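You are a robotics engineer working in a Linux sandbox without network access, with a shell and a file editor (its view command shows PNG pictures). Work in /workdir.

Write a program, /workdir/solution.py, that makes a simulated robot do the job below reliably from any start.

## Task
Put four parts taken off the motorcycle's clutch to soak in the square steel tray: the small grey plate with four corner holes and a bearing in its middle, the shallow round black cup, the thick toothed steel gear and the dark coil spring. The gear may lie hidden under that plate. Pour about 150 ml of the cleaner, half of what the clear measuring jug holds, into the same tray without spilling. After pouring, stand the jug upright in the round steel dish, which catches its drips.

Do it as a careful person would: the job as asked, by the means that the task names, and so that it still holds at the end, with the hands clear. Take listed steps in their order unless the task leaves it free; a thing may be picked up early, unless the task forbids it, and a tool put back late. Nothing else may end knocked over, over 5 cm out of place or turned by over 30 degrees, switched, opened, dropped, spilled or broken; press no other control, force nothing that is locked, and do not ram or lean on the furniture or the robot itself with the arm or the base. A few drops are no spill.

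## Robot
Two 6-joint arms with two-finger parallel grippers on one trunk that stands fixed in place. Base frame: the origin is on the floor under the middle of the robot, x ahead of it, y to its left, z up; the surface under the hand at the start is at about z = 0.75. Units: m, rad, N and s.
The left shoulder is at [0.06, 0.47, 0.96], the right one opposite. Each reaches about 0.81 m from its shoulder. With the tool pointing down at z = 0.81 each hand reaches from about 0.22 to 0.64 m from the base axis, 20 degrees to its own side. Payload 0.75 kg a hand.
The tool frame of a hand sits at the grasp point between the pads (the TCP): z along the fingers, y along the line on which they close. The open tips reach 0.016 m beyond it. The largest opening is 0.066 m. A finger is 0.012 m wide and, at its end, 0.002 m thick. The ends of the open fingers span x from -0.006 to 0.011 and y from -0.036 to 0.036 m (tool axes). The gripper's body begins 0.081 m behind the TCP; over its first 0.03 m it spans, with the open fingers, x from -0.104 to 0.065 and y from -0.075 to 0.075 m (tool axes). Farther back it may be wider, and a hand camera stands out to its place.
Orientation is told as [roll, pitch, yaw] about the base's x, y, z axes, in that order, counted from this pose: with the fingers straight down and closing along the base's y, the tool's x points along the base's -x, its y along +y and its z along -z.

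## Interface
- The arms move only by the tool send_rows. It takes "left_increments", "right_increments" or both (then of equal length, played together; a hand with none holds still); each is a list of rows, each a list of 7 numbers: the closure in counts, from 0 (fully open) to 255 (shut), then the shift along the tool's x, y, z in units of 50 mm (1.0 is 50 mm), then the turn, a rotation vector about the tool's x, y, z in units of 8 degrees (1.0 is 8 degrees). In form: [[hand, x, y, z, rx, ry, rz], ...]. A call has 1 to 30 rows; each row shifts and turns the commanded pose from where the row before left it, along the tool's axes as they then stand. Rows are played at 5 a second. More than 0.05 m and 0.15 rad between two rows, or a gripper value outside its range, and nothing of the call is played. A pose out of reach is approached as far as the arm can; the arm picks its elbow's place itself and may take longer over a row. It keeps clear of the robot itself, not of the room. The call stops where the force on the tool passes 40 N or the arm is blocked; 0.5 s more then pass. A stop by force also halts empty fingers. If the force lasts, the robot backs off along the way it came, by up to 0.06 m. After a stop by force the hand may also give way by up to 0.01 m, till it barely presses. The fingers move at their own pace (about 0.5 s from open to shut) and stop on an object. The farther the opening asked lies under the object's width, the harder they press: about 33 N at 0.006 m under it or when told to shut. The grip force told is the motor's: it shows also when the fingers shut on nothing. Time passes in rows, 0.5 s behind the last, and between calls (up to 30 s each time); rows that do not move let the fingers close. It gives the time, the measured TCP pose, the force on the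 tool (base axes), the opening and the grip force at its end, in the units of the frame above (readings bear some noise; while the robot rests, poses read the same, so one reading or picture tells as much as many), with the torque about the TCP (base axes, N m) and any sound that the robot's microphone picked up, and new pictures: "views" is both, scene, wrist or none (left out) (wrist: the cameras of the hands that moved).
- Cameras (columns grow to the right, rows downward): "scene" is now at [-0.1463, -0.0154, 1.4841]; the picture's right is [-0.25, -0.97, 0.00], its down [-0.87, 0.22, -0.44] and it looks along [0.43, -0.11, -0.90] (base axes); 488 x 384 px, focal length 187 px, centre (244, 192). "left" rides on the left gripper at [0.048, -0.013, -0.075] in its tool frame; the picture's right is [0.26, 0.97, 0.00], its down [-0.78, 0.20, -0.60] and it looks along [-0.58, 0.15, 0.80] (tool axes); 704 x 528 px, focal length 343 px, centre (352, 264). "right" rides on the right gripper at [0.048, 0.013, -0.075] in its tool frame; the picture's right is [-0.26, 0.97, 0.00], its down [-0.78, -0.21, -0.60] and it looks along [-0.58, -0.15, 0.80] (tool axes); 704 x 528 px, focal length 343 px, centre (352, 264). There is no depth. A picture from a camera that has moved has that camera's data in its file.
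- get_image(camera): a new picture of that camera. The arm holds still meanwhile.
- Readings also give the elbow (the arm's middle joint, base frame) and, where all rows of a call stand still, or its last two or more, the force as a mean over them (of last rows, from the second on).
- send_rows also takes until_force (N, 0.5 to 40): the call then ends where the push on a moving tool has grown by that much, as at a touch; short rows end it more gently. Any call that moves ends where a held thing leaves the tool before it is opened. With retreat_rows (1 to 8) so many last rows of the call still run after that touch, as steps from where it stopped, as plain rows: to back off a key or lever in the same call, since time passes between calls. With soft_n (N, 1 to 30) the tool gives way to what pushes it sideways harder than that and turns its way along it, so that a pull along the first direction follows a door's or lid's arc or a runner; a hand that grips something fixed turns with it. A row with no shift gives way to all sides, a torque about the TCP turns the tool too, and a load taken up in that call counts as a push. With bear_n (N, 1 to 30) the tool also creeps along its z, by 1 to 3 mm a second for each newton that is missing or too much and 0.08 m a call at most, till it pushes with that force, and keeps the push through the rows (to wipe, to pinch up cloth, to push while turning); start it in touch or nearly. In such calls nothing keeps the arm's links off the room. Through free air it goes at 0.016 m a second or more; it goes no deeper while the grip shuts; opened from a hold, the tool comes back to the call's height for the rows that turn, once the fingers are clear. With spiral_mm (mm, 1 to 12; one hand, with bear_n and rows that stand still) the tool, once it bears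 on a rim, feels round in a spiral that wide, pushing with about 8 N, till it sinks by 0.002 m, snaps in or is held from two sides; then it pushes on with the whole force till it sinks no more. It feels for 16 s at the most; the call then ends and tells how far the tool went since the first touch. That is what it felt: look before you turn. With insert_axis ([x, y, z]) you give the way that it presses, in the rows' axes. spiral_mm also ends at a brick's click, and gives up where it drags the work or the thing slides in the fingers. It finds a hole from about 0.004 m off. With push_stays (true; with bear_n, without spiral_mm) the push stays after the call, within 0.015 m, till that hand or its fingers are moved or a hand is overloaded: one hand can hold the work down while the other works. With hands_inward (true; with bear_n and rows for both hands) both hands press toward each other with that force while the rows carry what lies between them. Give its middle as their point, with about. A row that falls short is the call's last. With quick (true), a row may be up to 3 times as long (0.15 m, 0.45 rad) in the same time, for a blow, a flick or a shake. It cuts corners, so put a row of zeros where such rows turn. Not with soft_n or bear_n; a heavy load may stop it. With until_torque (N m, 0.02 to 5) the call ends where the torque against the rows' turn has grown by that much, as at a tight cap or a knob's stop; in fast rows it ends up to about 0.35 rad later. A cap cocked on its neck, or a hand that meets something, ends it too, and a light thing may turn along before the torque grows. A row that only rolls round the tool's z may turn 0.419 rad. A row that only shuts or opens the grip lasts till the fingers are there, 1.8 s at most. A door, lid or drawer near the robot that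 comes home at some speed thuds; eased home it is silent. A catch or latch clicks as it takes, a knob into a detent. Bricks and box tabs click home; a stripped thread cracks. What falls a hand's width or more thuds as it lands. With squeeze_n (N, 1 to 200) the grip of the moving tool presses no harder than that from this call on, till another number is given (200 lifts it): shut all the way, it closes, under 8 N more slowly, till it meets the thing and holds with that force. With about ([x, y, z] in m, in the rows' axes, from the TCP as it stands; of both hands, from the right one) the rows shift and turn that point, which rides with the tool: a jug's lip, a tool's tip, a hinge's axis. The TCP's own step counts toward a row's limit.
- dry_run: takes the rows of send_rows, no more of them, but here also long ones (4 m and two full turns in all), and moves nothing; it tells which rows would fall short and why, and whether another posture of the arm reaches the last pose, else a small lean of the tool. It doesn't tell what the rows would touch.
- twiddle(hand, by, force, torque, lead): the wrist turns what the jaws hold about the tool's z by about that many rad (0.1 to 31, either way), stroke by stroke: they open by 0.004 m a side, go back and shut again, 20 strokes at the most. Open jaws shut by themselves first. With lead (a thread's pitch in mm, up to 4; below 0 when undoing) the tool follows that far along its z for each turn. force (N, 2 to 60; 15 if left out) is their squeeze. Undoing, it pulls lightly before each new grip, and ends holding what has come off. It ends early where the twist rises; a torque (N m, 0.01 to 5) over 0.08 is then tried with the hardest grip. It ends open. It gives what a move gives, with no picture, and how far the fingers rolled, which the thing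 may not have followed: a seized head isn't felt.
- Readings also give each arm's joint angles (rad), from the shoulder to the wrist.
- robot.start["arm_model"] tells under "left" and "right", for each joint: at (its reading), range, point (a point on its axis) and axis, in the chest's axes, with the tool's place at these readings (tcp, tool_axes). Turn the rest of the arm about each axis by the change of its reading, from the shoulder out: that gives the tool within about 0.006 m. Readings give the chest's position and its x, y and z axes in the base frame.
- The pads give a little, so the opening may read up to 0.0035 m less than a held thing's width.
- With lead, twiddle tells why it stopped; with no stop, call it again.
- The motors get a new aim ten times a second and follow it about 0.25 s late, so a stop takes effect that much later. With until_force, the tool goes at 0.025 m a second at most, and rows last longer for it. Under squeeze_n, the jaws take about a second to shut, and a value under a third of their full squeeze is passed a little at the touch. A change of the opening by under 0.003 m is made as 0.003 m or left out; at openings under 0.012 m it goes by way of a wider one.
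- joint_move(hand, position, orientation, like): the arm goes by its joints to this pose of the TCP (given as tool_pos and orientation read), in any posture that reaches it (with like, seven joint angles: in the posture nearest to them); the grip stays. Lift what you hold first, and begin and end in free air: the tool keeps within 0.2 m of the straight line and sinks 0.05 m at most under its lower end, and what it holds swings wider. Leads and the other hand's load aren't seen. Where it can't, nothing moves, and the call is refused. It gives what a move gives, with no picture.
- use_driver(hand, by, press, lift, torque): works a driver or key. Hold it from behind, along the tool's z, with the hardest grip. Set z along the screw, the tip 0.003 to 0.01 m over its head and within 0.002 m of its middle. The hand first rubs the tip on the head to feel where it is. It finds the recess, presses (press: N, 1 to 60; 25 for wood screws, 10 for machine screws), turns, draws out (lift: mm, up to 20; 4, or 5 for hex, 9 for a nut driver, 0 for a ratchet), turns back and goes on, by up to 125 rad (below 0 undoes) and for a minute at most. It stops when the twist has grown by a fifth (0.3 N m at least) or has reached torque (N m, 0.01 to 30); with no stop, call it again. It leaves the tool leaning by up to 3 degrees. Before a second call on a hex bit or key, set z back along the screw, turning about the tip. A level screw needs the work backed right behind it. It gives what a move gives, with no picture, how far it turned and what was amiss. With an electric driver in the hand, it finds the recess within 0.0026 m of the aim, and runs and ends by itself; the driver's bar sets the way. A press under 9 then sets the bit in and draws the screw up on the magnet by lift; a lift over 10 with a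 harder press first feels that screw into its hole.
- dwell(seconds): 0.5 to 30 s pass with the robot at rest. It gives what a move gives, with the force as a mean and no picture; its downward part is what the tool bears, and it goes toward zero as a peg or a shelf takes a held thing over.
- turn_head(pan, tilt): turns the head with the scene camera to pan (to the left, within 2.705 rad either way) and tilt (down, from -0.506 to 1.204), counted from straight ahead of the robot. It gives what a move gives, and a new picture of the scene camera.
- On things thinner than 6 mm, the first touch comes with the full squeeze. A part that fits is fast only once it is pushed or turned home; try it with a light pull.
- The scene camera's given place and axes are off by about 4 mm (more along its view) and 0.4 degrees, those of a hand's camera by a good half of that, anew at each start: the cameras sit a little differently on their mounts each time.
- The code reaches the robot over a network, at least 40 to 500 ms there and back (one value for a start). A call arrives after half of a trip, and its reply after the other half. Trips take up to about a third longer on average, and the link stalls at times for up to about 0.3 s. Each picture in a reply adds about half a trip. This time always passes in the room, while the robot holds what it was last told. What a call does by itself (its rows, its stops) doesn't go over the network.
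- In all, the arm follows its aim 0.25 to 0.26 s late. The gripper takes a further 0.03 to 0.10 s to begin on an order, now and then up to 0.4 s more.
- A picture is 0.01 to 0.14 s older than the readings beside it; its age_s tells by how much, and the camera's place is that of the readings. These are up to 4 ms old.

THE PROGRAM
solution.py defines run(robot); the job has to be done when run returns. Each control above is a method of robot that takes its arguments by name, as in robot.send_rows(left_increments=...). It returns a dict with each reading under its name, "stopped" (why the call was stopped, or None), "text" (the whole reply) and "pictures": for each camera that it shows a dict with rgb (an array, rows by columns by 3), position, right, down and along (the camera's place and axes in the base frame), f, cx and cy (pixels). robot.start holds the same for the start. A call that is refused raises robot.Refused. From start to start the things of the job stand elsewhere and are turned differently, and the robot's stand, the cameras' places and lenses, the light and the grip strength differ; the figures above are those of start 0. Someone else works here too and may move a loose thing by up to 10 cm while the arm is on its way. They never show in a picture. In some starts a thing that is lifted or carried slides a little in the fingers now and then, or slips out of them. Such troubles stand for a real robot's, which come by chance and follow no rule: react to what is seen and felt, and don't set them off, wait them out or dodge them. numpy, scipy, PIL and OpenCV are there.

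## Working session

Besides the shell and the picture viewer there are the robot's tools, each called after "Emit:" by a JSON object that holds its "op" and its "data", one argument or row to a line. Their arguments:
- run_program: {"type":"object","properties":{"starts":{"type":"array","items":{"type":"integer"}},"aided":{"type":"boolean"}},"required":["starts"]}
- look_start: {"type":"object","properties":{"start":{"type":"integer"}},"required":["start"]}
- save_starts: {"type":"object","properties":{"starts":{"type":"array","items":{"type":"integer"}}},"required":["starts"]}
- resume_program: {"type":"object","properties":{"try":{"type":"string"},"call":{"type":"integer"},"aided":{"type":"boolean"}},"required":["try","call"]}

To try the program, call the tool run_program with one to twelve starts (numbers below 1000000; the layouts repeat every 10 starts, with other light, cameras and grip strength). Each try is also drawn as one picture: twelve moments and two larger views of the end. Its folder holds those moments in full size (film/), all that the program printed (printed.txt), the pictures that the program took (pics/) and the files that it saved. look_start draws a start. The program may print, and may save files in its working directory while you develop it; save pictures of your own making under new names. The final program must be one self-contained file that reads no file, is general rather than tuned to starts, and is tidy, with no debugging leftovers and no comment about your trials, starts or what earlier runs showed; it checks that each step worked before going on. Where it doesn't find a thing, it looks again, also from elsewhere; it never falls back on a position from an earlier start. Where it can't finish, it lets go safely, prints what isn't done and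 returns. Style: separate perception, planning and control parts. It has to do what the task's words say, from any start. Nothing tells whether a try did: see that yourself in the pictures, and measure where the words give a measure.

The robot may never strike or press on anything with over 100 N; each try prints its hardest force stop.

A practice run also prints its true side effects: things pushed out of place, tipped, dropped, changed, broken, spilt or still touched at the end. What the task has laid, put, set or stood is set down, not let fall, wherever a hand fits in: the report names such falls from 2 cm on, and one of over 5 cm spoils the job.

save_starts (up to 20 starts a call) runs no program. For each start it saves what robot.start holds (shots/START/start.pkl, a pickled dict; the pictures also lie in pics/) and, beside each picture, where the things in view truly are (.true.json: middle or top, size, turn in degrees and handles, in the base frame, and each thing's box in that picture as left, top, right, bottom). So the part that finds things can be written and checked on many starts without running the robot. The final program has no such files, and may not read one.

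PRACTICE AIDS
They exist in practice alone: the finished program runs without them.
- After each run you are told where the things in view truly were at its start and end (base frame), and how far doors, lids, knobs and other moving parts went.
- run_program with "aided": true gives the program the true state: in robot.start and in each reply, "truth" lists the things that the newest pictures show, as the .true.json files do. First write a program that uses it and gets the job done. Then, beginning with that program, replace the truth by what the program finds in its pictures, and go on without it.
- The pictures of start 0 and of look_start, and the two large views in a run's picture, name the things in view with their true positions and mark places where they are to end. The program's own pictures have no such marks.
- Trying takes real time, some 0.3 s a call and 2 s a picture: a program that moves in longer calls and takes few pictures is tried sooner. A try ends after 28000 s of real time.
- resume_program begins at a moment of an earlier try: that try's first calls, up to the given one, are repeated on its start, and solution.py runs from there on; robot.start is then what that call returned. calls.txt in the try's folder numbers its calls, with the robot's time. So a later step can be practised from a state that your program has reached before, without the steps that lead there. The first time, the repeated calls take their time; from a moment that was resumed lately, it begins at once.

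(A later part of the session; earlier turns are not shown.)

```bash
cd /workdir; cat dev/src/20_view.py dev/src/40_world.py
```

```text
# ======================================================================================
# Perception: pictures and the calibration of the arms
# ======================================================================================

class Camera:
    """A hand camera, with the corrections that calibration finds for its mount and for its arm."""

    # How far off things may be: joint readings; shift and turn of the mount; shift and tilt of the base.
    DOUBT = np.r_[np.radians([0.8, 0.4, 0.4, 2.5, 2.5, 2.5]), [0.0025] * 3, np.radians([0.25] * 3),
                  0.01, 0.003, 0.0007, np.radians([0.35] * 2)]

    def __init__(self, limb, start):
        picture = start['pictures'][limb.side]
        self.limb = limb
        self.focal = picture['f']
        self.centre = np.array([picture['cx'], picture['cy']]) - 0.5
        self.height, self.width = picture['rgb'].shape[:2]
        self.told_mount = read_tool(start, limb.side).inverse() @ self.told_pose(picture)
        self.free = self.free_of_fingers(FULL_OPENING)
        self.correct(np.zeros(len(self.DOUBT)))

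    @staticmethod
    def told_pose(picture):
        axes = np.array([picture['right'], picture['down'], picture['along']]).T
        return Pose(np.array(picture['position']), Rotation.from_matrix(axes).as_matrix())

    def correct(self, correction):
        self.correction = correction
        self.mount = Pose(correction[6:9], rotation(correction[9:12])) @ self.told_mount
        self.limb.offsets = correction[:6]
        self.limb.base = Pose(SHOULDER[self.limb.side] + correction[12:15], rotation([*correction[15:], 0]))

    def pose(self, joints):
        return self.limb.tool(joints) @ self.mount

    def pixels(self, local):
        """Pixels of points in the camera's frame; points behind it land far outside."""
        depth = local[..., 2:]
        return np.where(depth > 0.005, local[..., :2] / np.maximum(depth, 0.005) * self.focal + self.centre, -1e4)

    def rays(self, pixels):
        flat = (pixels - self.centre) / self.focal
        return np.concatenate([flat, np.ones_like(flat[..., :1])], -1)

    def free_of_fingers(self, opening):
        free = np.ones((self.height, self.width), np.uint8)
        for finger in finger_points(opening):
            local = self.told_mount.inverse().carry(finger)
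            outline = cv2.convexHull(self.pixels(local[local[:, 2] > 0.006]).astype(np.int32))
            cv2.fillConvexPoly(free, outline, 0)
        return cv2.erode(free, np.ones((25, 25), np.uint8)).astype(np.float32)


def sample(image, pixels):
    """Bilinear values of an image at any array of pixels; zero outside."""
    flat = pixels.reshape(-1, 2).astype(np.float32)
    padded = np.pad(flat, ((0, -len(flat) % 1024), (0, 0))).reshape(-1, 1024, 2)
    values = cv2.remap(image, padded, None, cv2.INTER_LINEAR)
    return values.reshape(-1, *image.shape[2:])[:len(flat)].reshape(pixels.shape[:-1] + image.shape[2:])


class View:
    """One picture of a hand camera, with what hides parts of it masked out."""

    def __init__(self, camera, picture, bend, opening, hiding):
        self.camera = camera
        self.rgb = picture['rgb'].astype(np.float32) / 255
        self.grey = np.sqrt(self.rgb.mean(-1) + 0.002)
        self.joints = Limb(camera.limb.side).solve(camera.told_pose(picture) @ camera.told_mount.inverse(), bend)
        self.free = camera.free_of_fingers(opening)
        self.free[:3] = self.free[-3:] = self.free[:, :3] = self.free[:, -3:] = 0
        self.cache = {}
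        self.locate()
        self._mask_spheres(*hiding)

    def locate(self):
        """Take the camera's pose from the calibration as it now stands."""
        self.pose = self.camera.pose(self.joints)

    def _mask_spheres(self, centres, radii):
        local = self.pose.inverse().carry(centres)
        for pixel, depth, radius in zip(self.camera.pixels(local), local[:, 2], radii):
            if depth > 0.04:
                size = int((radius + 0.005) * self.camera.focal / depth)
                cv2.circle(self.free, (int(pixel[0]), int(pixel[1])), size, 0, -1)

    def project(self, points):
        return self.camera.pixels((points - self.pose.point) @ self.pose.axes)


class Grid:
    """A level raster over part of the work area, on which pictures are laid out as seen from above."""

    def __init__(self, area, step):
        self.step = step
        self.x, self.y = np.arange(area[0], area[1], step), np.arange(area[2], area[3], step)
        self.shape = len(self.x), len(self.y)

    def points(self, z):
        return np.stack(np.broadcast_arrays(self.x[:, None], self.y, z), -1)

    def lay_out(self, view, image, z):
        """The image on the plane at height z, and for each cell a weight that falls with distance."""
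        points = self.points(z)
        pixels = view.project(points).astype(np.float32)
        eye = view.pose.point
        sharpness = np.clip(0.3 ** 2 * np.abs(eye[2] - z) / norm(points - eye) ** 3, 0, 1.5)
        weight = (cv2.remap(view.free, pixels, None, cv2.INTER_LINEAR) > 0.99) * sharpness
        return cv2.remap(image, pixels, None, cv2.INTER_LINEAR), weight.astype(np.float32)


def floor_features(view):
    """Marks on the floor: their places on a common raster, their pixels and their descriptors."""
    grid = Grid((0.15, 0.95, -0.65, 0.65), 0.001)
    image, weight = grid.lay_out(view, view.grey, FLOOR)
    usable = cv2.erode((weight > 0.12).astype(np.uint8), np.ones((9, 9), np.uint8))
    marks, descriptors = cv2.SIFT_create(2500, contrastThreshold=0.008).detectAndCompute(
        np.clip(image * 255, 0, 255).astype(np.uint8), usable)
    cells = np.array([mark.pt for mark in marks]).reshape(-1, 2)
    places = np.c_[grid.x[0] + cells[:, 1] * grid.step, grid.y[0] + cells[:, 0] * grid.step, np.full(len(cells), FLOOR)]
    return cells, view.project(places), descriptors


def match_floor(first, second, slack):
    """Pixel pairs of the floor marks that two views share, no more than so many cells apart."""
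    (cells_a, pixels_a, descriptors_a), (cells_b, pixels_b, descriptors_b) = first, second
    if min(len(cells_a), len(cells_b)) < 20:
        return None
    near = cKDTree(cells_a).sparse_distance_matrix(cKDTree(cells_b), slack, output_type='ndarray')
    allowed = np.zeros((len(cells_a), len(cells_b)), np.uint8)
    allowed[near['i'], near['j']] = 1
    found = cv2.BFMatcher().knnMatch(descriptors_a, descriptors_b, 2, mask=allowed)
    pairs = np.array([(two[0].queryIdx, two[0].trainIdx) for two in found
                      if len(two) == 2 and two[0].distance < min(0.75 * two[1].distance, 250)])
    if len(pairs) < 12:
        return None
    agree = cv2.findHomography(cells_a[pairs[:, 0]], cells_b[pairs[:, 1]], cv2.RANSAC, 1.5)[1]
    if agree is None or agree.sum() < 12:
        return None
    pairs = pairs[agree.ravel() > 0][::1 + int(agree.sum()) // 100]
    return pixels_a[pairs[:, 0]], pixels_b[pairs[:, 1]]


def calibrate(cameras, views, slack):
    """Correct both arms so that all views agree on the floor's marks. Tells for each view how many agree."""
    features = [floor_features(view) for view in views]
    ends, rays = [], []
    for i, j in itertools.combinations(range(len(views)), 2):
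        pair = match_floor(features[i], features[j], slack / 0.001)
        if pair is not None:
            ends += [(i, j)] * len(pair[0])
            rays.append(np.stack([views[i].camera.rays(pair[0]), views[j].camera.rays(pair[1])], 1))
    if not ends:
        return np.zeros(len(views))
    ends, rays = np.array(ends), np.concatenate(rays)

    def misfit(scaled):
        for camera, share in zip(cameras, scaled.reshape(len(cameras), -1)):
            camera.correct(share * Camera.DOUBT)
        for view in views:
            view.locate()
        eyes = np.array([view.pose.point for view in views])[ends]
        sight = apply(np.array([view.pose.axes for view in views])[ends], rays)
        depth = (FLOOR - eyes[..., 2]) / np.minimum(sight[..., 2], -0.05)
        marks = eyes + sight * depth[..., None]
        return (marks[:, 0] - marks[:, 1])[:, :2] / depth.mean(1, keepdims=True) * cameras[0].focal

    scaled = np.concatenate([camera.correction / Camera.DOUBT for camera in cameras])
    for tolerance in np.maximum(500 * slack * 0.55 ** np.arange(12), 0.7):
        error = misfit(scaled)
        slopes = np.stack([(misfit(scaled + step) - error).ravel() / 1e-3 for step in np.eye(len(scaled)) * 1e-3], 1)
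        weighted = slopes.T * np.repeat(0.3 / (1 + (norm(error) / tolerance) ** 2) ** 2, 2)
        scaled = scaled - np.linalg.solve(weighted @ slopes + np.eye(len(scaled)), weighted @ error.ravel() + scaled)
    return np.bincount(ends[norm(misfit(scaled)) < 1].ravel(), minlength=len(views))


# ======================================================================================
# Planning: free space, paths and viewpoints
# ======================================================================================

class Stuck(Exception):
    """A step of the job cannot be done."""


@dataclass(frozen=True)
class Prism:
    """An upright box with rounded corners in a thing's frame; hollow where it has a wall."""
    half: tuple
    corner: float
    bottom: float
    top: float
    x: float = 0.0
    wall: float = 0.0

    def distance(self, points):
        beyond = np.abs(points[..., :2] - [self.x, 0]) - self.half + self.corner
        level = norm(np.maximum(beyond, 0)) + np.minimum(beyond.max(-1), 0) - self.corner
        if self.wall:
            level = np.abs(level + self.wall / 2) - self.wall / 2
        upright = np.maximum(points[..., 2] - self.top, self.bottom - points[..., 2])
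        return np.hypot(np.maximum(level, 0), np.maximum(upright, 0)) + np.minimum(np.maximum(level, upright), 0)


def disc(radius, bottom, top, x=0.0):
    return Prism((radius, radius), radius, bottom, top, x)


SOLIDS = {
    'tray': [Prism((0.088, 0.088), 0.02, -0.1, 0.04, wall=0.008)],
    'dish': [Prism((0.078, 0.078), 0.078, -0.1, 0.031, wall=0.016)],
    'jug': [disc(0.053, 0, 0.05), disc(0.056, 0.05, 0.11), disc(0.06, 0.11, 0.145), disc(0.016, 0.125, 0.145, 0.055),
            Prism((0.006, 0.01), 0.003, 0.03, 0.13, -0.096), Prism((0.023, 0.01), 0.003, 0.121, 0.135, -0.078)],
    'plate': [Prism((0.0275, 0.0275), 0.008, 0, 0.005), disc(0.017, 0, 0.012)],
    'cup': [disc(0.028, 0, 0.015)],
    'gear': [disc(0.029, 0, 0.015)],
    'spring': [Prism((0.017, 0.009), 0.002, 0, 0.018)],
}
DECK = Prism((0.5, 1.0), 0.0, 0.0, DECK_TOP, DECK_FRONT - 0.5)
SURVEYED = Prism((1.0, 0.38), 0.0, -1.0, 2.0, WORK_AREA[1] - 1.0)
SURROUNDINGS_TOP = 0.93         # beside the surveyed strip, taller things may stand


class World:
    """What is known of the scene: the pose of each thing's foot, and where the arms are."""

    def __init__(self):
        self.things = {}
        self.limbs = {side: Limb(side) for side in SHOULDER}

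    def put(self, name, pose):
        """Note a thing's pose. What lies in the tray goes with it."""
        if name == 'tray' and name in self.things:
            last = self.things[name]
            pose = standing(pose.point, last.heading() + wrap(4 * (pose.heading() - last.heading())) / 4)
            for inside in filter(self.in_tray, set(self.things) - {name}):
                self.things[inside] = pose @ last.inverse() @ self.things[inside]
        self.things[name] = pose

    def in_tray(self, name):
        spot = (self.things['tray'].inverse() @ self.things[name]).point
        return np.abs(spot[:2]).max() < 0.078 and spot[2] < 0.03

    def distance(self, points, ground=FLOOR, without=()):
        nearest = np.minimum(points[..., 2] - ground, DECK.distance(points))
        for name, pose in self.things.items():
            if name not in without:
                local = (points - pose.point) @ pose.axes
                for solid in SOLIDS[name]:
                    nearest = np.minimum(nearest, solid.distance(local))
        return nearest

    def other_arm(self, limb):
        """A few spheres that cover the other arm."""
        other = self.limbs['right' if limb.side == 'left' else 'left']
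        centres, radii = other.spheres(other.posture)
        keep = (radii > 0.02) | (np.arange(len(radii)) % 4 == 0)
        return centres[keep], np.maximum(radii[keep], 0.015)

    def clearance(self, limb, joints, opening=FULL_OPENING, ground=FLOOR, without=()):
        """The arm's least distance from things and from the other arm, for each posture."""
        centres, radii = limb.spheres(joints, opening)
        return np.minimum((self.distance(centres, ground, without) - radii).min(-1), self._arm_gap(limb, centres, radii))

    def headroom(self, limb, joints):
        """The arm's height above whatever unknown thing may lie under it, for each posture."""
        centres, radii = limb.spheres(joints)
        centres, radii = centres[..., :-7, :], radii[:-7]
        beside = np.clip((SURVEYED.distance(centres) + radii) / 0.04, 0, 1)
        return (centres[..., 2] - radii - CLUTTER_TOP - beside * (SURROUNDINGS_TOP - CLUTTER_TOP)).min(-1)

    def _arm_gap(self, limb, centres, radii):
        others, sizes = self.other_arm(limb)
        keep = (radii > 0.02) | (np.arange(len(radii)) % 4 == 0)
        gaps = norm(centres[..., keep, None, :] - others) - sizes - radii[keep, None]
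        return gaps.min((-1, -2)) - 0.02


def joint_line(*postures):
    """A dense path through postures."""
    legs = [np.linspace(a, b, 2 + int(np.abs(b - a).dot([30, 30, 20, 8, 10, 6])))[1:]
            for a, b in zip(postures, postures[1:])]
    return np.concatenate(legs)


def tool_line(limb, joints, *goals):
    """A dense path that takes the tool straight through poses, or None where the arm cannot."""
    legs, start = [], limb.tool(joints)
    for goal in goals:
        length = norm(goal.point - start.point) / 0.004 + norm(rotation_vector(start.axes.T @ goal.axes)) / 0.03
        legs.append(limb.solve(start.towards(goal, np.linspace(0, 1, 2 + int(length))[1:]), bend_of(joints)))
        start = goal
    path = np.concatenate(legs)
    smooth = np.abs(np.diff(path, axis=0, prepend=[joints])).max() < 0.3
    return path if smooth and comfort(path).min() > -0.05 else None


def free_path(world, limb, start, goal, opening):
    """A short path between two postures that keeps well clear of everything, lifting the arm where needed."""
    def raised(joints, angle):
        return joints - [0, angle, 0, 0, 0, 0]

    def drawn_in(joints):
        return np.r_[joints[0], -0.1, 1.7, joints[3:]]

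    lifts = (0.0, 0.1, 0.22, 0.4)
    routes = [(raised(start, a), raised(goal, b)) for a, b in sorted(itertools.product(lifts, lifts), key=sum)]
    routes += [(raised(start, a), drawn_in(start), drawn_in(goal), raised(goal, a)) for a in (0.0, 0.22)]
    best, best_shortfall = None, np.inf
    for route in routes:
        path = np.vstack([start, joint_line(start, *route, goal)])
        clear = world.clearance(limb, path, opening)
        high = world.headroom(limb, path)
        tips = limb.tool(path).point
        want_clear, want_high = [
            np.minimum(wish, np.minimum(value[0] + 0.3 * norm(tips - tips[0]), value[-1] + 0.3 * norm(tips - tips[-1])))
            for value, wish in ((clear, 0.035), (high, 0.015))]
        shortfall = max((want_clear - clear).max(), (want_high - high).max())
        if shortfall < best_shortfall and clear.min() > min(0.004, clear[0] - 0.002):
            best, best_shortfall = path, shortfall
        if best_shortfall < 0.004:
            break
    if best is None:
        raise Stuck(f'no free path for the {limb.side} arm')
    return best


def blocked_sight(eyes, target, centres, radii):
    """Whether spheres stand between each eye and the target."""
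    sight = (target - eyes)[:, None]
    share = np.clip(((centres - eyes[:, None]) * sight).sum(-1) / (sight ** 2).sum(-1), 0, 1)
    return (norm(eyes[:, None] + share[..., None] * sight - centres) < radii + 0.02).any(1)


def viewpoints(world, camera, subject, count, distances, elevations, seed=0):
    """Postures from which a camera sees the subject's points whole, near, and from different sides."""
    limb, target = camera.limb, subject.mean(0)
    start = limb.posture
    draw = np.random.default_rng(seed).uniform
    tries = 30000
    axes = tool_axes(bearing(target - limb.base.point) + draw(-1.9, 1.9, tries), draw(-0.5, 1.5, tries), draw(-3.1, 3.1, tries))
    pixels = np.c_[draw(0.3, 0.7, tries) * camera.width, draw(0.12, 0.8, tries) * camera.height]
    sight = apply(axes @ camera.mount.axes, unit(camera.rays(pixels)))
    distance, elevation = draw(*distances, tries), np.arcsin(-sight[:, 2])
    eyes = Pose(target - distance[:, None] * sight, axes @ camera.mount.axes)
    joints = limb.solve(eyes @ camera.mount.inverse(), bend_of(start))
    keep = np.flatnonzero((comfort(joints) > 0.05) & (elevation > elevations[0]) & (elevation < elevations[1]))
    seen = sample(camera.free, camera.pixels(eyes[keep].inverse().carry(subject))).mean(1)
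    merit = 6 * seen - distance[keep] / distances[1] - 0.08 * np.abs(joints[keep] - start).max(1)
    order = np.argsort(-merit)[:500]
    keep, merit = keep[order], merit[order]
    if not len(keep):
        return []
    safe = (world.headroom(limb, joints[keep]) > 0.02) & (world.clearance(limb, joints[keep]) > 0.04)
    merit = np.where(safe, merit - 3 * blocked_sight(eyes.point[keep], target, *world.other_arm(limb)), -np.inf)
    chosen = []
    while len(chosen) < count and np.isfinite(merit.max()):
        best = keep[np.argmax(merit)]
        chosen.append(joints[best])
        angle = np.arccos(np.clip(sight[keep] @ sight[best], -1, 1))
        merit = merit - 2 * np.maximum(0, 1 - angle / 0.35) - 0.05 * np.abs(joints[keep] - joints[best]).max(1)
        merit[keep == best] = -np.inf
    return chosen
```

```bash
cd /workdir; cat dev/src/30_find.py
```

```text
# ======================================================================================
# Perception: finding things by their edges
# ======================================================================================

def gradients(image):
    return cv2.Sobel(image, -1, 1, 0, scale=0.125), cv2.Sobel(image, -1, 0, 1, scale=0.125)


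def edge_field(grey, faintest=0.004):
    """For each pixel the direction of its edge, as a vector at twice the angle of length up to 1."""
    across, down = gradients(cv2.GaussianBlur(grey, (0, 0), 0.7))
    energy = across ** 2 + down ** 2
    scale = energy + 0.6 * cv2.GaussianBlur(energy, (0, 0), 3) + faintest ** 2
    return np.dstack([down ** 2 - across ** 2, -2 * across * down]) / scale[..., None]


def doubled(directions):
    x, y = np.moveaxis(unit(directions), -1, 0)
    return np.stack([x * x - y * y, 2 * x * y], -1)


def edges_of(view, blur):
    """A view's edge field, spread by so many pixels, with the mask as its third channel."""
    if blur not in view.cache:
        field = cv2.GaussianBlur(edge_field(view.grey) * view.free[..., None], (0, 0), blur)
        view.cache[blur] = np.dstack([field, view.free])
    return view.cache[blur]


def curve(points):
    """Rows of place and direction along a closed line."""
    return np.c_[points, unit(np.roll(points, -1, 0) - np.roll(points, 1, 0))]


def circle(radius, z, count=48, centre=(0, 0)):
    return curve(np.reshape(radius, (-1, 1)) * along(np.arange(count) * 2 * np.pi / count) + at_height(centre, z))


def segment(start, end, count):
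    return np.c_[np.linspace(start, end, count), np.tile(unit(np.subtract(end, start)), (count, 1))]


def rounded_square(half, corner, z, count):
    straight = half - corner
    side = segment((half, -straight, z), (half, straight, z), count // 4)
    bend = circle(corner, z, 16, (straight, straight))[1:4]
    return np.concatenate([turned(np.r_[side, bend], quarter * np.pi / 2) for quarter in range(4)])


def turned(outline, heading):
    return (outline.reshape(-1, 3) @ turn(2, heading).T).reshape(-1, 6)


def pose_fit(views, outline, poses, blur):
    """How well an outline lies on the views' edges at each of several poses, from about 0 to 1."""
    places, directions = poses.carry(outline[:, :3]), outline[:, 3:] @ transposed(poses.axes)
    total, weight = 0.0, 0.1
    for view in views:
        pixels = view.project(places)
        edges = sample(edges_of(view, blur), pixels)
        nearness = min(1.5, (0.3 / norm(places.mean((0, 1)) - view.pose.point)) ** 2)
        total += nearness * (edges[..., :2] * doubled(view.project(places + 5e-4 * directions) - pixels)).sum(-1).mean(-1)
        weight += nearness * edges[..., 2].mean(-1)
    return total / weight


def polish(fit, pose, spread, blurs=(3, 3, 2, 2, 1, 1, 1, 1), pivot=0.0):
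    """The pose nearby that fits best, and its fit. The spread covers shifts, then turns about a pivot's height."""
    draw = np.random.default_rng(0).standard_normal
    centre = pose.point + pivot * pose.axes[:, 2]

    def moved(changes):
        spin = rotation(changes[:, 3:])
        return Pose(centre + changes[:, :3] + spin @ (pose.point - centre), spin @ pose.axes)

    best, spread = np.zeros(6), np.array(spread, float)
    for blur in blurs:
        changes = best + spread * draw((40 * np.count_nonzero(spread), 6))
        changes[0] = best
        elite = changes[np.argsort(-fit(moved(changes), blur))[:len(changes) // 12]]
        best, spread = elite.mean(0), 0.65 * elite.std(0) + 0.3 * spread
    return moved(best[None])[0], fit(moved(best[None]), blurs[-1])[0]


def plane_field(views, grid, z, field_of):
    """A field, such as the edges, on the plane at height z, as far as the views agree on it."""
    total, weights = 0, 0
    for view in views:
        image, weight = grid.lay_out(view, view.grey, z)
        weight = cv2.erode(weight, np.ones((5, 5), np.uint8))[..., None]
        total, weights = total + field_of(image) * weight, weights + weight
    return total / (weights + 0.3)


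def correlate(field, kernel):
    return sum(cv2.filter2D(field[..., i], -1, kernel[..., i].astype(np.float32), borderType=cv2.BORDER_CONSTANT)
               for i in range(field.shape[-1]))


def best_cells(scores, border, count, apart):
    """Row, column and layer of the highest separate peaks in a stack of maps, away from the border."""
    top = np.max(scores, 0)
    cells = np.argwhere((top >= cv2.dilate(top, np.ones((apart, apart), np.uint8)))[border:-border, border:-border]) + border
    return [(i, j, np.argmax([score[i, j] for score in scores])) for i, j in cells[np.argsort(-top[tuple(cells.T)])[:count]]]


def around(point, reach):
    return point[0] - reach, point[0] + reach, point[1] - reach, point[1] + reach


def widened(area, margin):
    return np.add(area, [-margin, margin, -margin, margin])


def outline_guesses(views, outline, area, foot, headings):
    """Poses in an area at which the level lines of an outline show best."""
    half = int(norm(outline[:, :2]).max() / 0.002) + 1
    grid = Grid(widened(area, half * 0.002), 0.001)
    fields = {z: cv2.GaussianBlur(plane_field(views, grid, foot + z, edge_field), (0, 0), 1.2)[::2, ::2]
              for z in set(outline[:, 2])}
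    scores = []
    for heading in headings:
        score = 0
        for z, field in fields.items():
            line = turned(outline[outline[:, 2] == z], heading)
            kernel = np.zeros((2 * half + 1, 2 * half + 1, 2))
            np.add.at(kernel, tuple(np.round(line[:, :2].T / 0.002).astype(int) + half), doubled(line[:, [4, 3]]))
            score += correlate(field, kernel)
        scores.append(score)
    return [standing([grid.x[2 * i], grid.y[2 * j], foot], headings[k]) for i, j, k in best_cells(scores, half, 4, 9)]


def stripe_field(grey):
    """For each pixel the direction of the stripes about it, at twice the angle, and how busy it is, up to 1."""
    across, down = gradients(np.log(cv2.GaussianBlur(grey, (0, 0), 0.6) + 0.05))
    field = np.dstack([down ** 2 - across ** 2, -2 * across * down, across ** 2 + down ** 2])
    field = cv2.GaussianBlur(field, (0, 0), 1.2)
    return field / (field[..., 2:] + 0.05 ** 2)


def spring_template(heading):
    """A busy patch with cross stripes inside and two long flanks, on calm ground; in cells of 1 mm."""
    cells = np.stack(np.meshgrid(*[np.arange(-32, 33)] * 2, indexing='ij'), -1)
    length, side = np.moveaxis(np.abs(cells @ turn(2, heading)[:2, :2]), -1, 0)
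    body, core, flanks, ground = [zone / zone.sum() for zone in (
        (length < 17.5) & (side < 9.5), (length < 17.5) & (side < 5), (length < 16) & (side > 7) & (side < 10.5),
        (length < 28) & (side < 20) & ((length > 21) | (side > 13)))]
    stripes = core - flanks / 2
    return np.dstack([stripes * np.cos(2 * heading), -stripes * np.sin(2 * heading), body - ground]) / 2


def coil_rhythm(views, pose):
    """How much more the brightness along a pose's x beats at the spring's pitch than at other ones."""
    x, y = np.meshgrid(np.linspace(-0.016, 0.016, 65), np.linspace(-0.004, 0.004, 5))
    points = pose.carry(np.stack([x, y, np.full_like(x, 0.013)], -1))
    total, weight = 0.0, 0.1
    for view in views:
        pixels = view.project(points)
        steps = np.diff(np.log(sample(view.grey, pixels) + 0.05), axis=1)
        own, finer, coarser = [np.abs((steps * np.exp(2j * np.pi * x[:, 1:] / pitch)).mean(1)).mean()
                               for pitch in (0.0055, 0.004, 0.007)]
        share = sample(view.free, pixels).min() * min(1.5, (0.3 / norm(pose.point - view.pose.point)) ** 3)
        total, weight = total + share * (own - (finer + coarser) / 2), weight + share
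    return total / weight


def spring_sightings(views, area, foot):
    """Poses in an area that look like the lying spring, each with its fit."""
    grid = Grid(widened(area, 0.032), 0.001)
    field = plane_field(views, grid, foot + 0.01, stripe_field)
    headings = np.arange(30) * np.pi / 30
    scores = [correlate(field, spring_template(heading)) for heading in headings]
    found = [(standing([grid.x[i], grid.y[j], foot], headings[k]), scores[k][i, j]) for i, j, k in best_cells(scores, 32, 5, 25)]
    return [(pose, score + 6 * coil_rhythm(views, pose)) for pose, score in found]


def jug_rim():
    angle = wrap(np.arange(96) * 2 * np.pi / 96)
    return circle(0.0588 + 0.0113 * np.exp(-(np.abs(angle) / 0.36) ** 1.8), 0.1455, 96)


@dataclass(frozen=True)
class Appearance:
    """The edges of a thing in its own frame, the headings that differ, and the fit that counts as seeing it."""
    outline: np.ndarray
    headings: np.ndarray
    least_fit: float


PLATE_HOLES = [circle(radius, 0.006, 12, (x, y)) for x in (-0.018, 0.018) for y in (-0.018, 0.018)
               for radius in (0.003, 0.0062)]
APPEARANCE = {
    'tray': Appearance(rounded_square(0.0835, 0.014, 0.0392, 120), np.radians(np.arange(0, 90, 2.5)), 0.36),
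    'dish': Appearance(circle(0.0765, 0.0315, 120), np.zeros(1), 0.3),
    'jug': Appearance(jug_rim(), np.radians(np.arange(0, 360, 10)), 0.24),
    'plate': Appearance(np.concatenate([rounded_square(0.0265, 0.009, 0.006, 48), *PLATE_HOLES, circle(0.0155, 0.012, 32),
                                        circle(0.0097, 0.012, 24)]), np.radians(np.arange(0, 90, 6)), 0.24),
    'cup': Appearance(np.concatenate([circle(0.0272, 0.015, 64), circle(0.0243, 0.015, 48), circle(0.011, 0.012, 24)]),
                      np.zeros(1), 0.26),
    'gear': Appearance(np.concatenate([circle(0.0257, 0.015, 64), circle(0.022, 0.015, 64)]), np.zeros(1), 0.26),
    'spring': Appearance(None, None, 0.46),
}


def refit(name, views, pose, slack=0.003):
    """The pose of a standing thing close to a guess, and its fit."""
    if name == 'spring':
        return max(spring_sightings(views, around(pose.point, 3 * slack), pose.point[2]), key=fit_of, default=(pose, 0.0))
    look = APPEARANCE[name]
    spread = [slack, slack, 0.002 if len(views) > 1 else 0, 0, 0, 0.06 if len(look.headings) > 1 else 0]
    return polish(lambda poses, blur: pose_fit(views, look.outline, poses, blur), pose, spread)


def sightings(name, views, area, feet):
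    """The poses in an area at which a thing shows, best first, each with its fit."""
    look = APPEARANCE[name]
    if name == 'spring':
        found = spring_sightings(views, area, feet[0])
    else:
        found = [refit(name, views, guess, 0.002) for foot in feet
                 for guess in outline_guesses(views, look.outline, area, foot, look.headings)]
    return sorted((sighting for sighting in found if fit_of(sighting) > look.least_fit), key=fit_of, reverse=True)


def fit_of(sighting):
    return sighting[1]


def clutter_map(views, pose):
    """A function that tells for points about a part how much seems to lie there, from 0 to 1."""
    grid = Grid(around(pose.point, 0.07), 0.001)
    busy = plane_field(views, grid, pose.point[2] + 0.007, stripe_field)[..., 2].copy()
    return lambda points: sample(busy, (points[..., 1::-1] - [grid.y[0], grid.x[0]]) / grid.step)


# ======================================================================================
# Perception: the jug in the hand, and its contents
# ======================================================================================

JUG_RADIUS, JUG_FLARE = 0.0475, 0.0655          # inside, at the foot, and its growth with height
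JUG_FLOOR = 0.004                               # where the liquid's edge would show with nothing in it
JUG_OUTLINE = np.concatenate([jug_rim(), circle(0.048, 0.002, 48)])


def refit_jug(views, pose):
    """The pose of the jug close to a guess, with its tilt, and its fit."""
    def fit(poses, blur):
        return pose_fit(views, JUG_OUTLINE, poses, blur)

    pose, _ = polish(fit, pose, [0.007, 0.007, 0.007, 0.04, 0.04, 0.05], (6, 5, 4, 3, 3, 2), pivot=0.14)
    return polish(fit, pose, [0.002, 0.002, 0.001, 0.02, 0.02, 0.03], (2, 2, 1, 1, 1, 1), pivot=0.14)


def level_profiles(view, jug, levels):
    """How clearly the liquid's edge shows at each level: by brightness on the near wall, by tint on the far one."""
    towards_eye = bearing(jug.inverse().carry(view.pose.point[None])[0])
    tint = (view.rgb[..., 1] - view.rgb[..., 0]) / (view.rgb.mean(-1) + 0.05)
    profiles = []
    for image, side, step in ((np.log(view.grey), 0, 0.05), (tint, np.pi, 0.03)):
        outward = along(towards_eye + side + np.linspace(-0.9, 0.9, 60))
        z = levels[:, None] - (JUG_RADIUS + JUG_FLARE * levels[:, None]) * (outward @ jug.axes[2]) / jug.axes[2, 2]
        pixels = view.project(jug.carry((JUG_RADIUS + JUG_FLARE * z[..., None]) * outward + z[..., None] * UP))
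        strip = cv2.GaussianBlur(sample(image, pixels), (0, 0), 1.5, sigmaY=2.5)
        clear = cv2.erode(sample(view.free, pixels), np.ones((21, 7), np.uint8))
        profiles.append((np.tanh(-7 * np.gradient(strip, axis=0) / step) * clear).mean(1))
    return profiles


def jug_contents(views, jug):
    """The millilitres in a nearly upright jug, or None where the views do not agree on a level."""
    levels = np.arange(0.007, 0.07, 0.00025)
    near, far = np.mean([level_profiles(view, jug, levels) for view in views], 0)
    close = np.abs(levels[:, None] - levels) < 0.004
    i, j = np.unravel_index(np.argmax(np.where(close, near[:, None] + far, -1)), close.shape)
    if min(near[i], far[j]) < 0.15:
        return None
    depth = np.linspace(JUG_FLOOR, (levels[i] + levels[j]) / 2, 50)
    return 1e6 * np.pi * np.mean((JUG_RADIUS + JUG_FLARE * depth) ** 2) * (depth[-1] - depth[0])
```

```bash
cd /workdir; cat dev/src/50_plan.py
```

```text
# ======================================================================================
# Planning: taking, carrying and setting down
# ======================================================================================

CARRY_HEIGHT = {'part': 0.804, 'jug': 0.815}    # of a carried thing's foot
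TRAY_FLOOR, DISH_FLOOR = 0.002, 0.004           # above their feet


def rings(*radii_and_heights):
    return np.concatenate([circle(radius, z, 16)[:, :3] for radius, z in radii_and_heights])


HULLS = {
    'tray': rounded_square(0.085, 0.014, 0.04, 16)[:, :3],
    'dish': rings((0.078, 0.031)),
    'jug': np.r_[rings((0.05, 0), (0.054, 0.07), (0.06, 0.145)), [(0.071, 0, 0.145), (-0.1, 0, 0.03), (-0.1, 0, 0.13)]],
    'plate': rounded_square(0.027, 0.009, 0, 8)[:, :3],
    'cup': rings((0.028, 0)),
    'gear': rings((0.029, 0)),
    'spring': np.array([(x, y, z) for x in (-0.017, 0, 0.017) for y, z in ((-0.009, 0.009), (0, 0), (0.009, 0.009))]),
}


@dataclass(frozen=True)
class Load:
    """A thing in a hand: its pose in the tool frame, its width, and the opening that frees it."""
    name: str
    seat: Pose
    width: float
    opening: float
    by_handle: bool = False

    def stand_off(self, tool):
        """From where the hand comes to the thing, and to where it leaves it."""
        return tool.backed_off(0.05) if self.by_handle else tool.shifted(0.045 * UP)

    def tool_for(self, pose):
        return pose @ self.seat.inverse()

    def room(self, world, limb, joints, ground=-1.0):
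        """The least distance of the opened hand, its arm and the load from other things, for each posture."""
        hull = (limb.tool(joints) @ self.seat).carry(HULLS[self.name])
        return np.minimum(world.clearance(limb, joints, self.opening, ground, (self.name,)),
                          world.distance(hull, -1.0, (self.name,)).min(-1))


@dataclass(frozen=True)
class Plan:
    """A way to do a step. Its merit is 1 at best, and it is unsafe below 0."""
    merit: float
    tool: Pose = None
    load: Load = None
    path: np.ndarray = None
    bend: int = 1


NO_PLAN = Plan(-np.inf)


def best_of(plans, enough=np.inf):
    best = NO_PLAN
    for plan in plans:
        best = plan if plan.merit > best.merit else best
        if best.merit >= enough:
            break
    return best


def merit_of(room, ample_room, ease):
    return np.minimum(np.minimum(room / ample_room, (ease + 0.02) / 0.17), 1)


@dataclass(frozen=True)
class Grip:
    """A way to pinch a part: its width there, the finger tips' height on it, and the hand's headings on it."""
    width: float
    height: float
    headings: np.ndarray
    cost: float = 0.0


ALL_ROUND = np.radians(np.arange(0, 360, 5))
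GRIPS = {
    'plate': [Grip(0.033, 0.0055, ALL_ROUND), Grip(0.0536, 0.001, np.radians([0, 90, 180, 270]), 0.6)],
    'cup': [Grip(0.055, 0.003, ALL_ROUND)],
    'gear': [Grip(0.057, 0.003, ALL_ROUND)],
    'spring': [Grip(0.018, 0.003, np.radians([-8, 0, 8, 172, 180, 188])), Grip(0.034, 0.003, np.radians([90, 270]), 0.5)],
}
PAD = np.array([0.005, 0.0, 0.009])     # the spot of the pads that pinches, in the tool frame
FINGER_END = np.array([(-0.005, 0.0, 0.016), (0.011, 0.0, 0.016)])


def pinches(world, limb, name, grip, clutter, tried):
    """The best way to take a part with a given grip, from above, avoiding headings that have failed."""
    part = world.things[name]
    opening = min(FULL_OPENING, grip.width + 0.018)
    heading, lean = combinations(part.heading() + grip.headings, np.arange(0.1, 0.9, 0.04))
    axes = tool_axes(heading, lean)
    point = part.point - apply(axes, PAD)
    point[:, 2] = part.point[2] + grip.height - (FINGER_END @ transposed(axes))[..., 2].min(-1)
    tools = Pose(point, axes)
    joints = limb.solve(tools, 1)
    ease = np.minimum(comfort(joints), comfort(limb.solve(tools.shifted(0.06 * UP), 1)))
    keep = np.flatnonzero(ease > -0.02)
    if not len(keep):
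        return NO_PLAN
    landing = np.array([(x, side * (opening / 2 + y), 0) for x in np.linspace(-0.014, 0.008, 12)
                        for y in np.linspace(0.002, 0.014, 7) for side in (-1, 1)])
    busy = clutter(standing(part.point, heading[keep]).carry(landing)).mean(-1)
    room = world.clearance(limb, joints[keep], opening, -1.0, (name,))
    merit = merit_of(room + 0.003, 0.009, ease[keep] + 0.07) - grip.cost - 0.8 * busy - 0.7 * lean[keep] ** 2
    for failed in tried:
        merit -= 0.3 * np.exp(-(wrap(heading[keep] - failed) / 0.25) ** 2)
    tool = tools[keep[np.argmax(merit)]]
    return Plan(merit.max(), tool, Load(name, tool.inverse() @ part, grip.width, opening))


def plan_pick(world, limb, name, clutter, tried):
    return best_of(pinches(world, limb, name, grip, clutter, tried) for grip in GRIPS[name])


def plan_place(world, limb, load):
    """Where to set a part down in the tray: level if possible, with room for the hand and for the other parts."""
    tray, tries = world.things['tray'], 4000
    draw = np.random.default_rng(0).uniform
    spots = np.c_[np.sign(draw(-1, 1, (tries, 2))) * (0.048 - 0.048 * draw(0, 1, (tries, 2)) ** 3), np.full(tries, TRAY_FLOOR)]
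    swing, tip = draw(-2.2, 2.2, tries), np.maximum(0, draw(-0.15, 0.3, tries))
    lean = np.arccos(-load.seat.axes[2, 2])
    axes = tool_axes(bearing(tray.point - limb.base.point) + swing, lean - tip)
    underside = np.r_[load.seat.carry(HULLS[load.name]), FINGER_END] @ transposed(axes)
    point = tray.carry(spots) - apply(axes, load.seat.point)
    point[:, 2] = tray.point[2] + TRAY_FLOOR + 0.001 - underside[..., 2].min(-1)
    tools = Pose(point, axes)
    joints = limb.solve(tools, 1)
    ease = np.minimum(comfort(joints), comfort(limb.solve(tools.shifted(0.06 * UP), 1)))
    keep = np.flatnonzero(ease > 0)
    if not len(keep):
        return NO_PLAN
    cornered = np.minimum(np.abs(spots[keep, :2]), 0.04).sum(-1) / 0.08
    merit = merit_of(load.room(world, limb, joints[keep]), 0.011, ease[keep])
    best = np.argmax(merit + 1.2 * cornered - 0.8 * tip[keep] - 0.04 * np.abs(swing[keep]))
    return Plan(merit[best], tools[keep[best]], load)


def plan_carry(world, limb, joints, load, goal, rises=(0, 0.04, 0.12), asides=(0, 0.05, -0.05, 0.11, -0.11, 0.18, -0.18)):
    """A low path that takes a load, as upright as it is, from one hovering pose to another, round what stands between."""
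    start = limb.tool(joints) @ load.seat
    swing = wrap(goal.heading() - start.heading())
    leaning = Pose(goal.point, turn(2, -swing) @ goal.axes)
    shares = np.linspace(0, 1, 7)[1:]
    sideways = np.cross(UP, along(bearing(goal.point - start.point)))
    detours = [aside * sideways + rise * UP for rise in rises for aside in asides]

    def attempt(swing, detour):
        poses = start.towards(leaning, shares)
        poses = Pose(poses.point + np.minimum(1, 2 * np.sin(np.pi * shares))[:, None] * detour, turn(2, swing * shares) @ poses.axes)
        path = tool_line(limb, joints, *(load.tool_for(poses[i]) for i in range(len(shares))))
        if path is None:
            return NO_PLAN
        merit = merit_of(load.room(world, limb, path[::3], CLUTTER_TOP - 0.015).min(), 0.01, comfort(path).min())
        return Plan(merit - 0.6 * norm(detour) - 2 * detour[2] - 0.02 * abs(swing), path=path)

    swings = [swing] + [swing - 2 * np.pi * np.sign(swing)] * bool(abs(swing) > 2)
    return best_of((attempt(swing, detour) for detour in detours for swing in swings), enough=0.7)


# ======================================================================================
# Planning: the jug
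# ======================================================================================

LIP = np.array([0.0705, 0.0, 0.145])
HANDLE_RADIUS, HANDLE_THICKNESS, HANDLE_OPENING = 0.0965, 0.009, 0.036
TURNING_LIFT = 0.02
STEEPEST_POUR = np.radians(80)


def pouring(tray, heading, tilts):
    """Poses of the jug as it tips towards a heading, with its lip low over the middle of the tray."""
    tilts = np.asarray(tilts, float)
    height = np.maximum(tray.point[2] + 0.1, CARRY_HEIGHT['jug'] + 0.005 + LIP[2] * np.cos(tilts) - 0.02 * np.sin(tilts))
    axes = turn(2, heading) @ turn(1, tilts)
    lip = at_height(tray.point, 0) - 0.025 * along(heading) + height[..., None] * UP
    return Pose(lip - apply(axes, LIP), axes)


def plan_pour(world, limb, joints, load):
    """The way to the side of the tray from which the hand can best tip the jug."""
    tray = world.things['tray']
    now = (limb.tool(joints) @ load.seat).heading()
    options = []
    for heading in ALL_ROUND[::2]:
        poses = pouring(tray, heading, np.linspace(0, STEEPEST_POUR, 12))
        tipping = limb.solve(load.tool_for(poses), bend_of(joints))
        if comfort(tipping).min() > 0 and np.abs(np.diff(tipping, axis=0)).max() < 0.5:
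            merit = merit_of(load.room(world, limb, tipping).min(), 0.022, comfort(tipping).min() - 0.05)
            options.append((merit - 0.05 * abs(wrap(heading - now)), poses[0]))
    return best_arrival(world, limb, joints, load, options)


def plan_stand(world, limb, joints, load):
    """The way to above the dish, with the heading at which the hand can best stand the jug in it and leave."""
    dish = world.things['dish']
    now = (limb.tool(joints) @ load.seat).heading()
    options = []
    for heading in ALL_ROUND[::2]:
        above = standing(at_height(dish.point, CARRY_HEIGHT['jug']), heading)
        down = load.tool_for(standing(dish.point + DISH_FLOOR * UP, heading))
        stages = np.array([limb.solve(tool, bend_of(joints)) for tool in (
            load.tool_for(above), down, load.stand_off(down), load.stand_off(down).shifted(0.05 * UP))])
        if comfort(stages).min() > 0 and np.abs(np.diff(stages, axis=0)).max() < 1:
            room = world.clearance(limb, stages, load.opening, CLUTTER_TOP - 0.015, ('jug',)).min()
            options.append((merit_of(room, 0.015, comfort(stages).min() - 0.05) - 0.05 * abs(wrap(heading - now)), above))
    return best_arrival(world, limb, joints, load, options)


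def best_arrival(world, limb, joints, load, options):
    """Of several goals, each with its merit, the best one that a load can be carried to."""
    best = NO_PLAN
    for merit, goal in sorted(options, key=lambda option: -option[0])[:12]:
        if merit > best.merit + 0.05:
            carry = plan_carry(world, limb, joints, load, goal)
            best = best_of([best, Plan(min(merit, carry.merit + 0.1), load.tool_for(goal), load, carry.path)])
    return best


def plan_jug_grip(world, limb, steps, pitches=(0.3, 0.45, 0.15, 0.6), bends=(1, -1)):
    """The grip on the handle, from its side, that serves best for the given steps after it."""
    jug = world.things['jug']

    def attempt(side, pitch, bend):
        hold = Pose(np.array([-HANDLE_RADIUS, 0, 0.1 - 0.04 * max(0, pitch - 0.3)]), tool_axes(side * np.pi / 2, np.pi / 2 - pitch))
        hold = hold.backed_off(-0.002)
        tool, load = jug @ hold, Load('jug', hold.inverse(), HANDLE_THICKNESS, HANDLE_OPENING, by_handle=True)
        before = load.stand_off(tool)
        start = limb.solve(before.shifted(0.04 * UP), bend)
        reach = tool_line(limb, start, before, tool) if comfort(start) > 0 else None
        lift = None if reach is None else tool_line(limb, reach[-1], tool.shifted((CARRY_HEIGHT['jug'] - jug.point[2]) * UP))
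        if lift is None:
            return NO_PLAN
        room = world.clearance(limb, reach[::3], load.opening, CLUTTER_TOP - 0.015, ('jug',)).min()
        merit, joints = merit_of(room, 0.015, comfort(np.r_[reach, lift]).min()), lift[-1]
        for step in steps:
            plan = step(world, limb, joints, load) if merit > 0 else NO_PLAN
            if plan.merit <= 0:
                return NO_PLAN
            merit, joints = min(merit, plan.merit), plan.path[-1]
        return Plan(merit - 0.5 * abs(pitch - 0.3) - 0.1 * (bend < 0), tool, load, bend=bend)

    return best_of((attempt(side, pitch, bend) for pitch in pitches for bend in bends for side in (1, -1)), enough=0.8)


def handy_heading(world, limb, steps):
    """The heading to which the jug should be turned where it stands, for its handle to serve best."""
    jug = world.things['jug']
    merits = []
    for heading in ALL_ROUND[::3]:
        world.things['jug'] = standing(jug.point, heading)
        merits.append(max(plan_jug_grip(world, limb, steps, (0.3,), (1,)).merit, -1))
    world.things['jug'] = jug
    return ALL_ROUND[::3][np.argmax(merits + 0.2 * (np.roll(merits, 1) + np.roll(merits, -1)))]


def plan_rim_grip(world, limb, heading):
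    """The grip on the jug's wall, from above, with which the hand can turn the jug to a heading."""
    jug = world.things['jug']
    lifted, goal = jug.shifted(TURNING_LIFT * UP), standing(jug.point + TURNING_LIFT * UP, heading)

    def attempt(place, lean, flip):
        wall = Pose(np.array([0.0567, 0, 0.131]), turn(1, JUG_FLARE) @ tool_axes(np.pi / 2, lean, flip))
        load = Load('jug', (standing(np.zeros(3), place) @ wall).inverse(), 0.002, 0.032)
        ends = [load.tool_for(pose) for pose in (lifted, goal)]
        stages = np.array([limb.solve(tool, 1) for tool in ends + [load.stand_off(tool) for tool in ends]])
        if comfort(stages).min() < 0.05:
            return NO_PLAN
        return Plan(plan_carry(world, limb, stages[0], load, goal, (0,), (0,)).merit - 0.4 * abs(lean), load.tool_for(jug), load)

    return best_of((attempt(place, lean, flip) for lean in (0, 0.3, -0.3) for flip in (0, np.pi)
                    for place in np.radians([90, -90, 120, -120, 60, -60, 145, -145])), enough=0.9)


def retained(tilt):
    """The millilitres that stay in the jug at a tilt."""
    z = np.linspace(JUG_FLOOR, LIP[2], 300)
    radius = JUG_RADIUS + JUG_FLARE * z
    crest = min(x * -np.sin(tilt) + height * np.cos(tilt) for x, height in ((0.066, LIP[2]),))
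    edge = np.clip((z * np.cos(tilt) - crest) / np.sin(tilt) / radius, -1, 1)
    return 1e6 * np.mean(radius ** 2 * (np.arccos(edge) - edge * np.sqrt(1 - edge ** 2))) * (z[-1] - z[0])


def tilt_retaining(millilitres):
    tilts = np.radians(np.arange(88, 20, -0.5))
    return np.interp(millilitres, [retained(tilt) for tilt in tilts], tilts)
```

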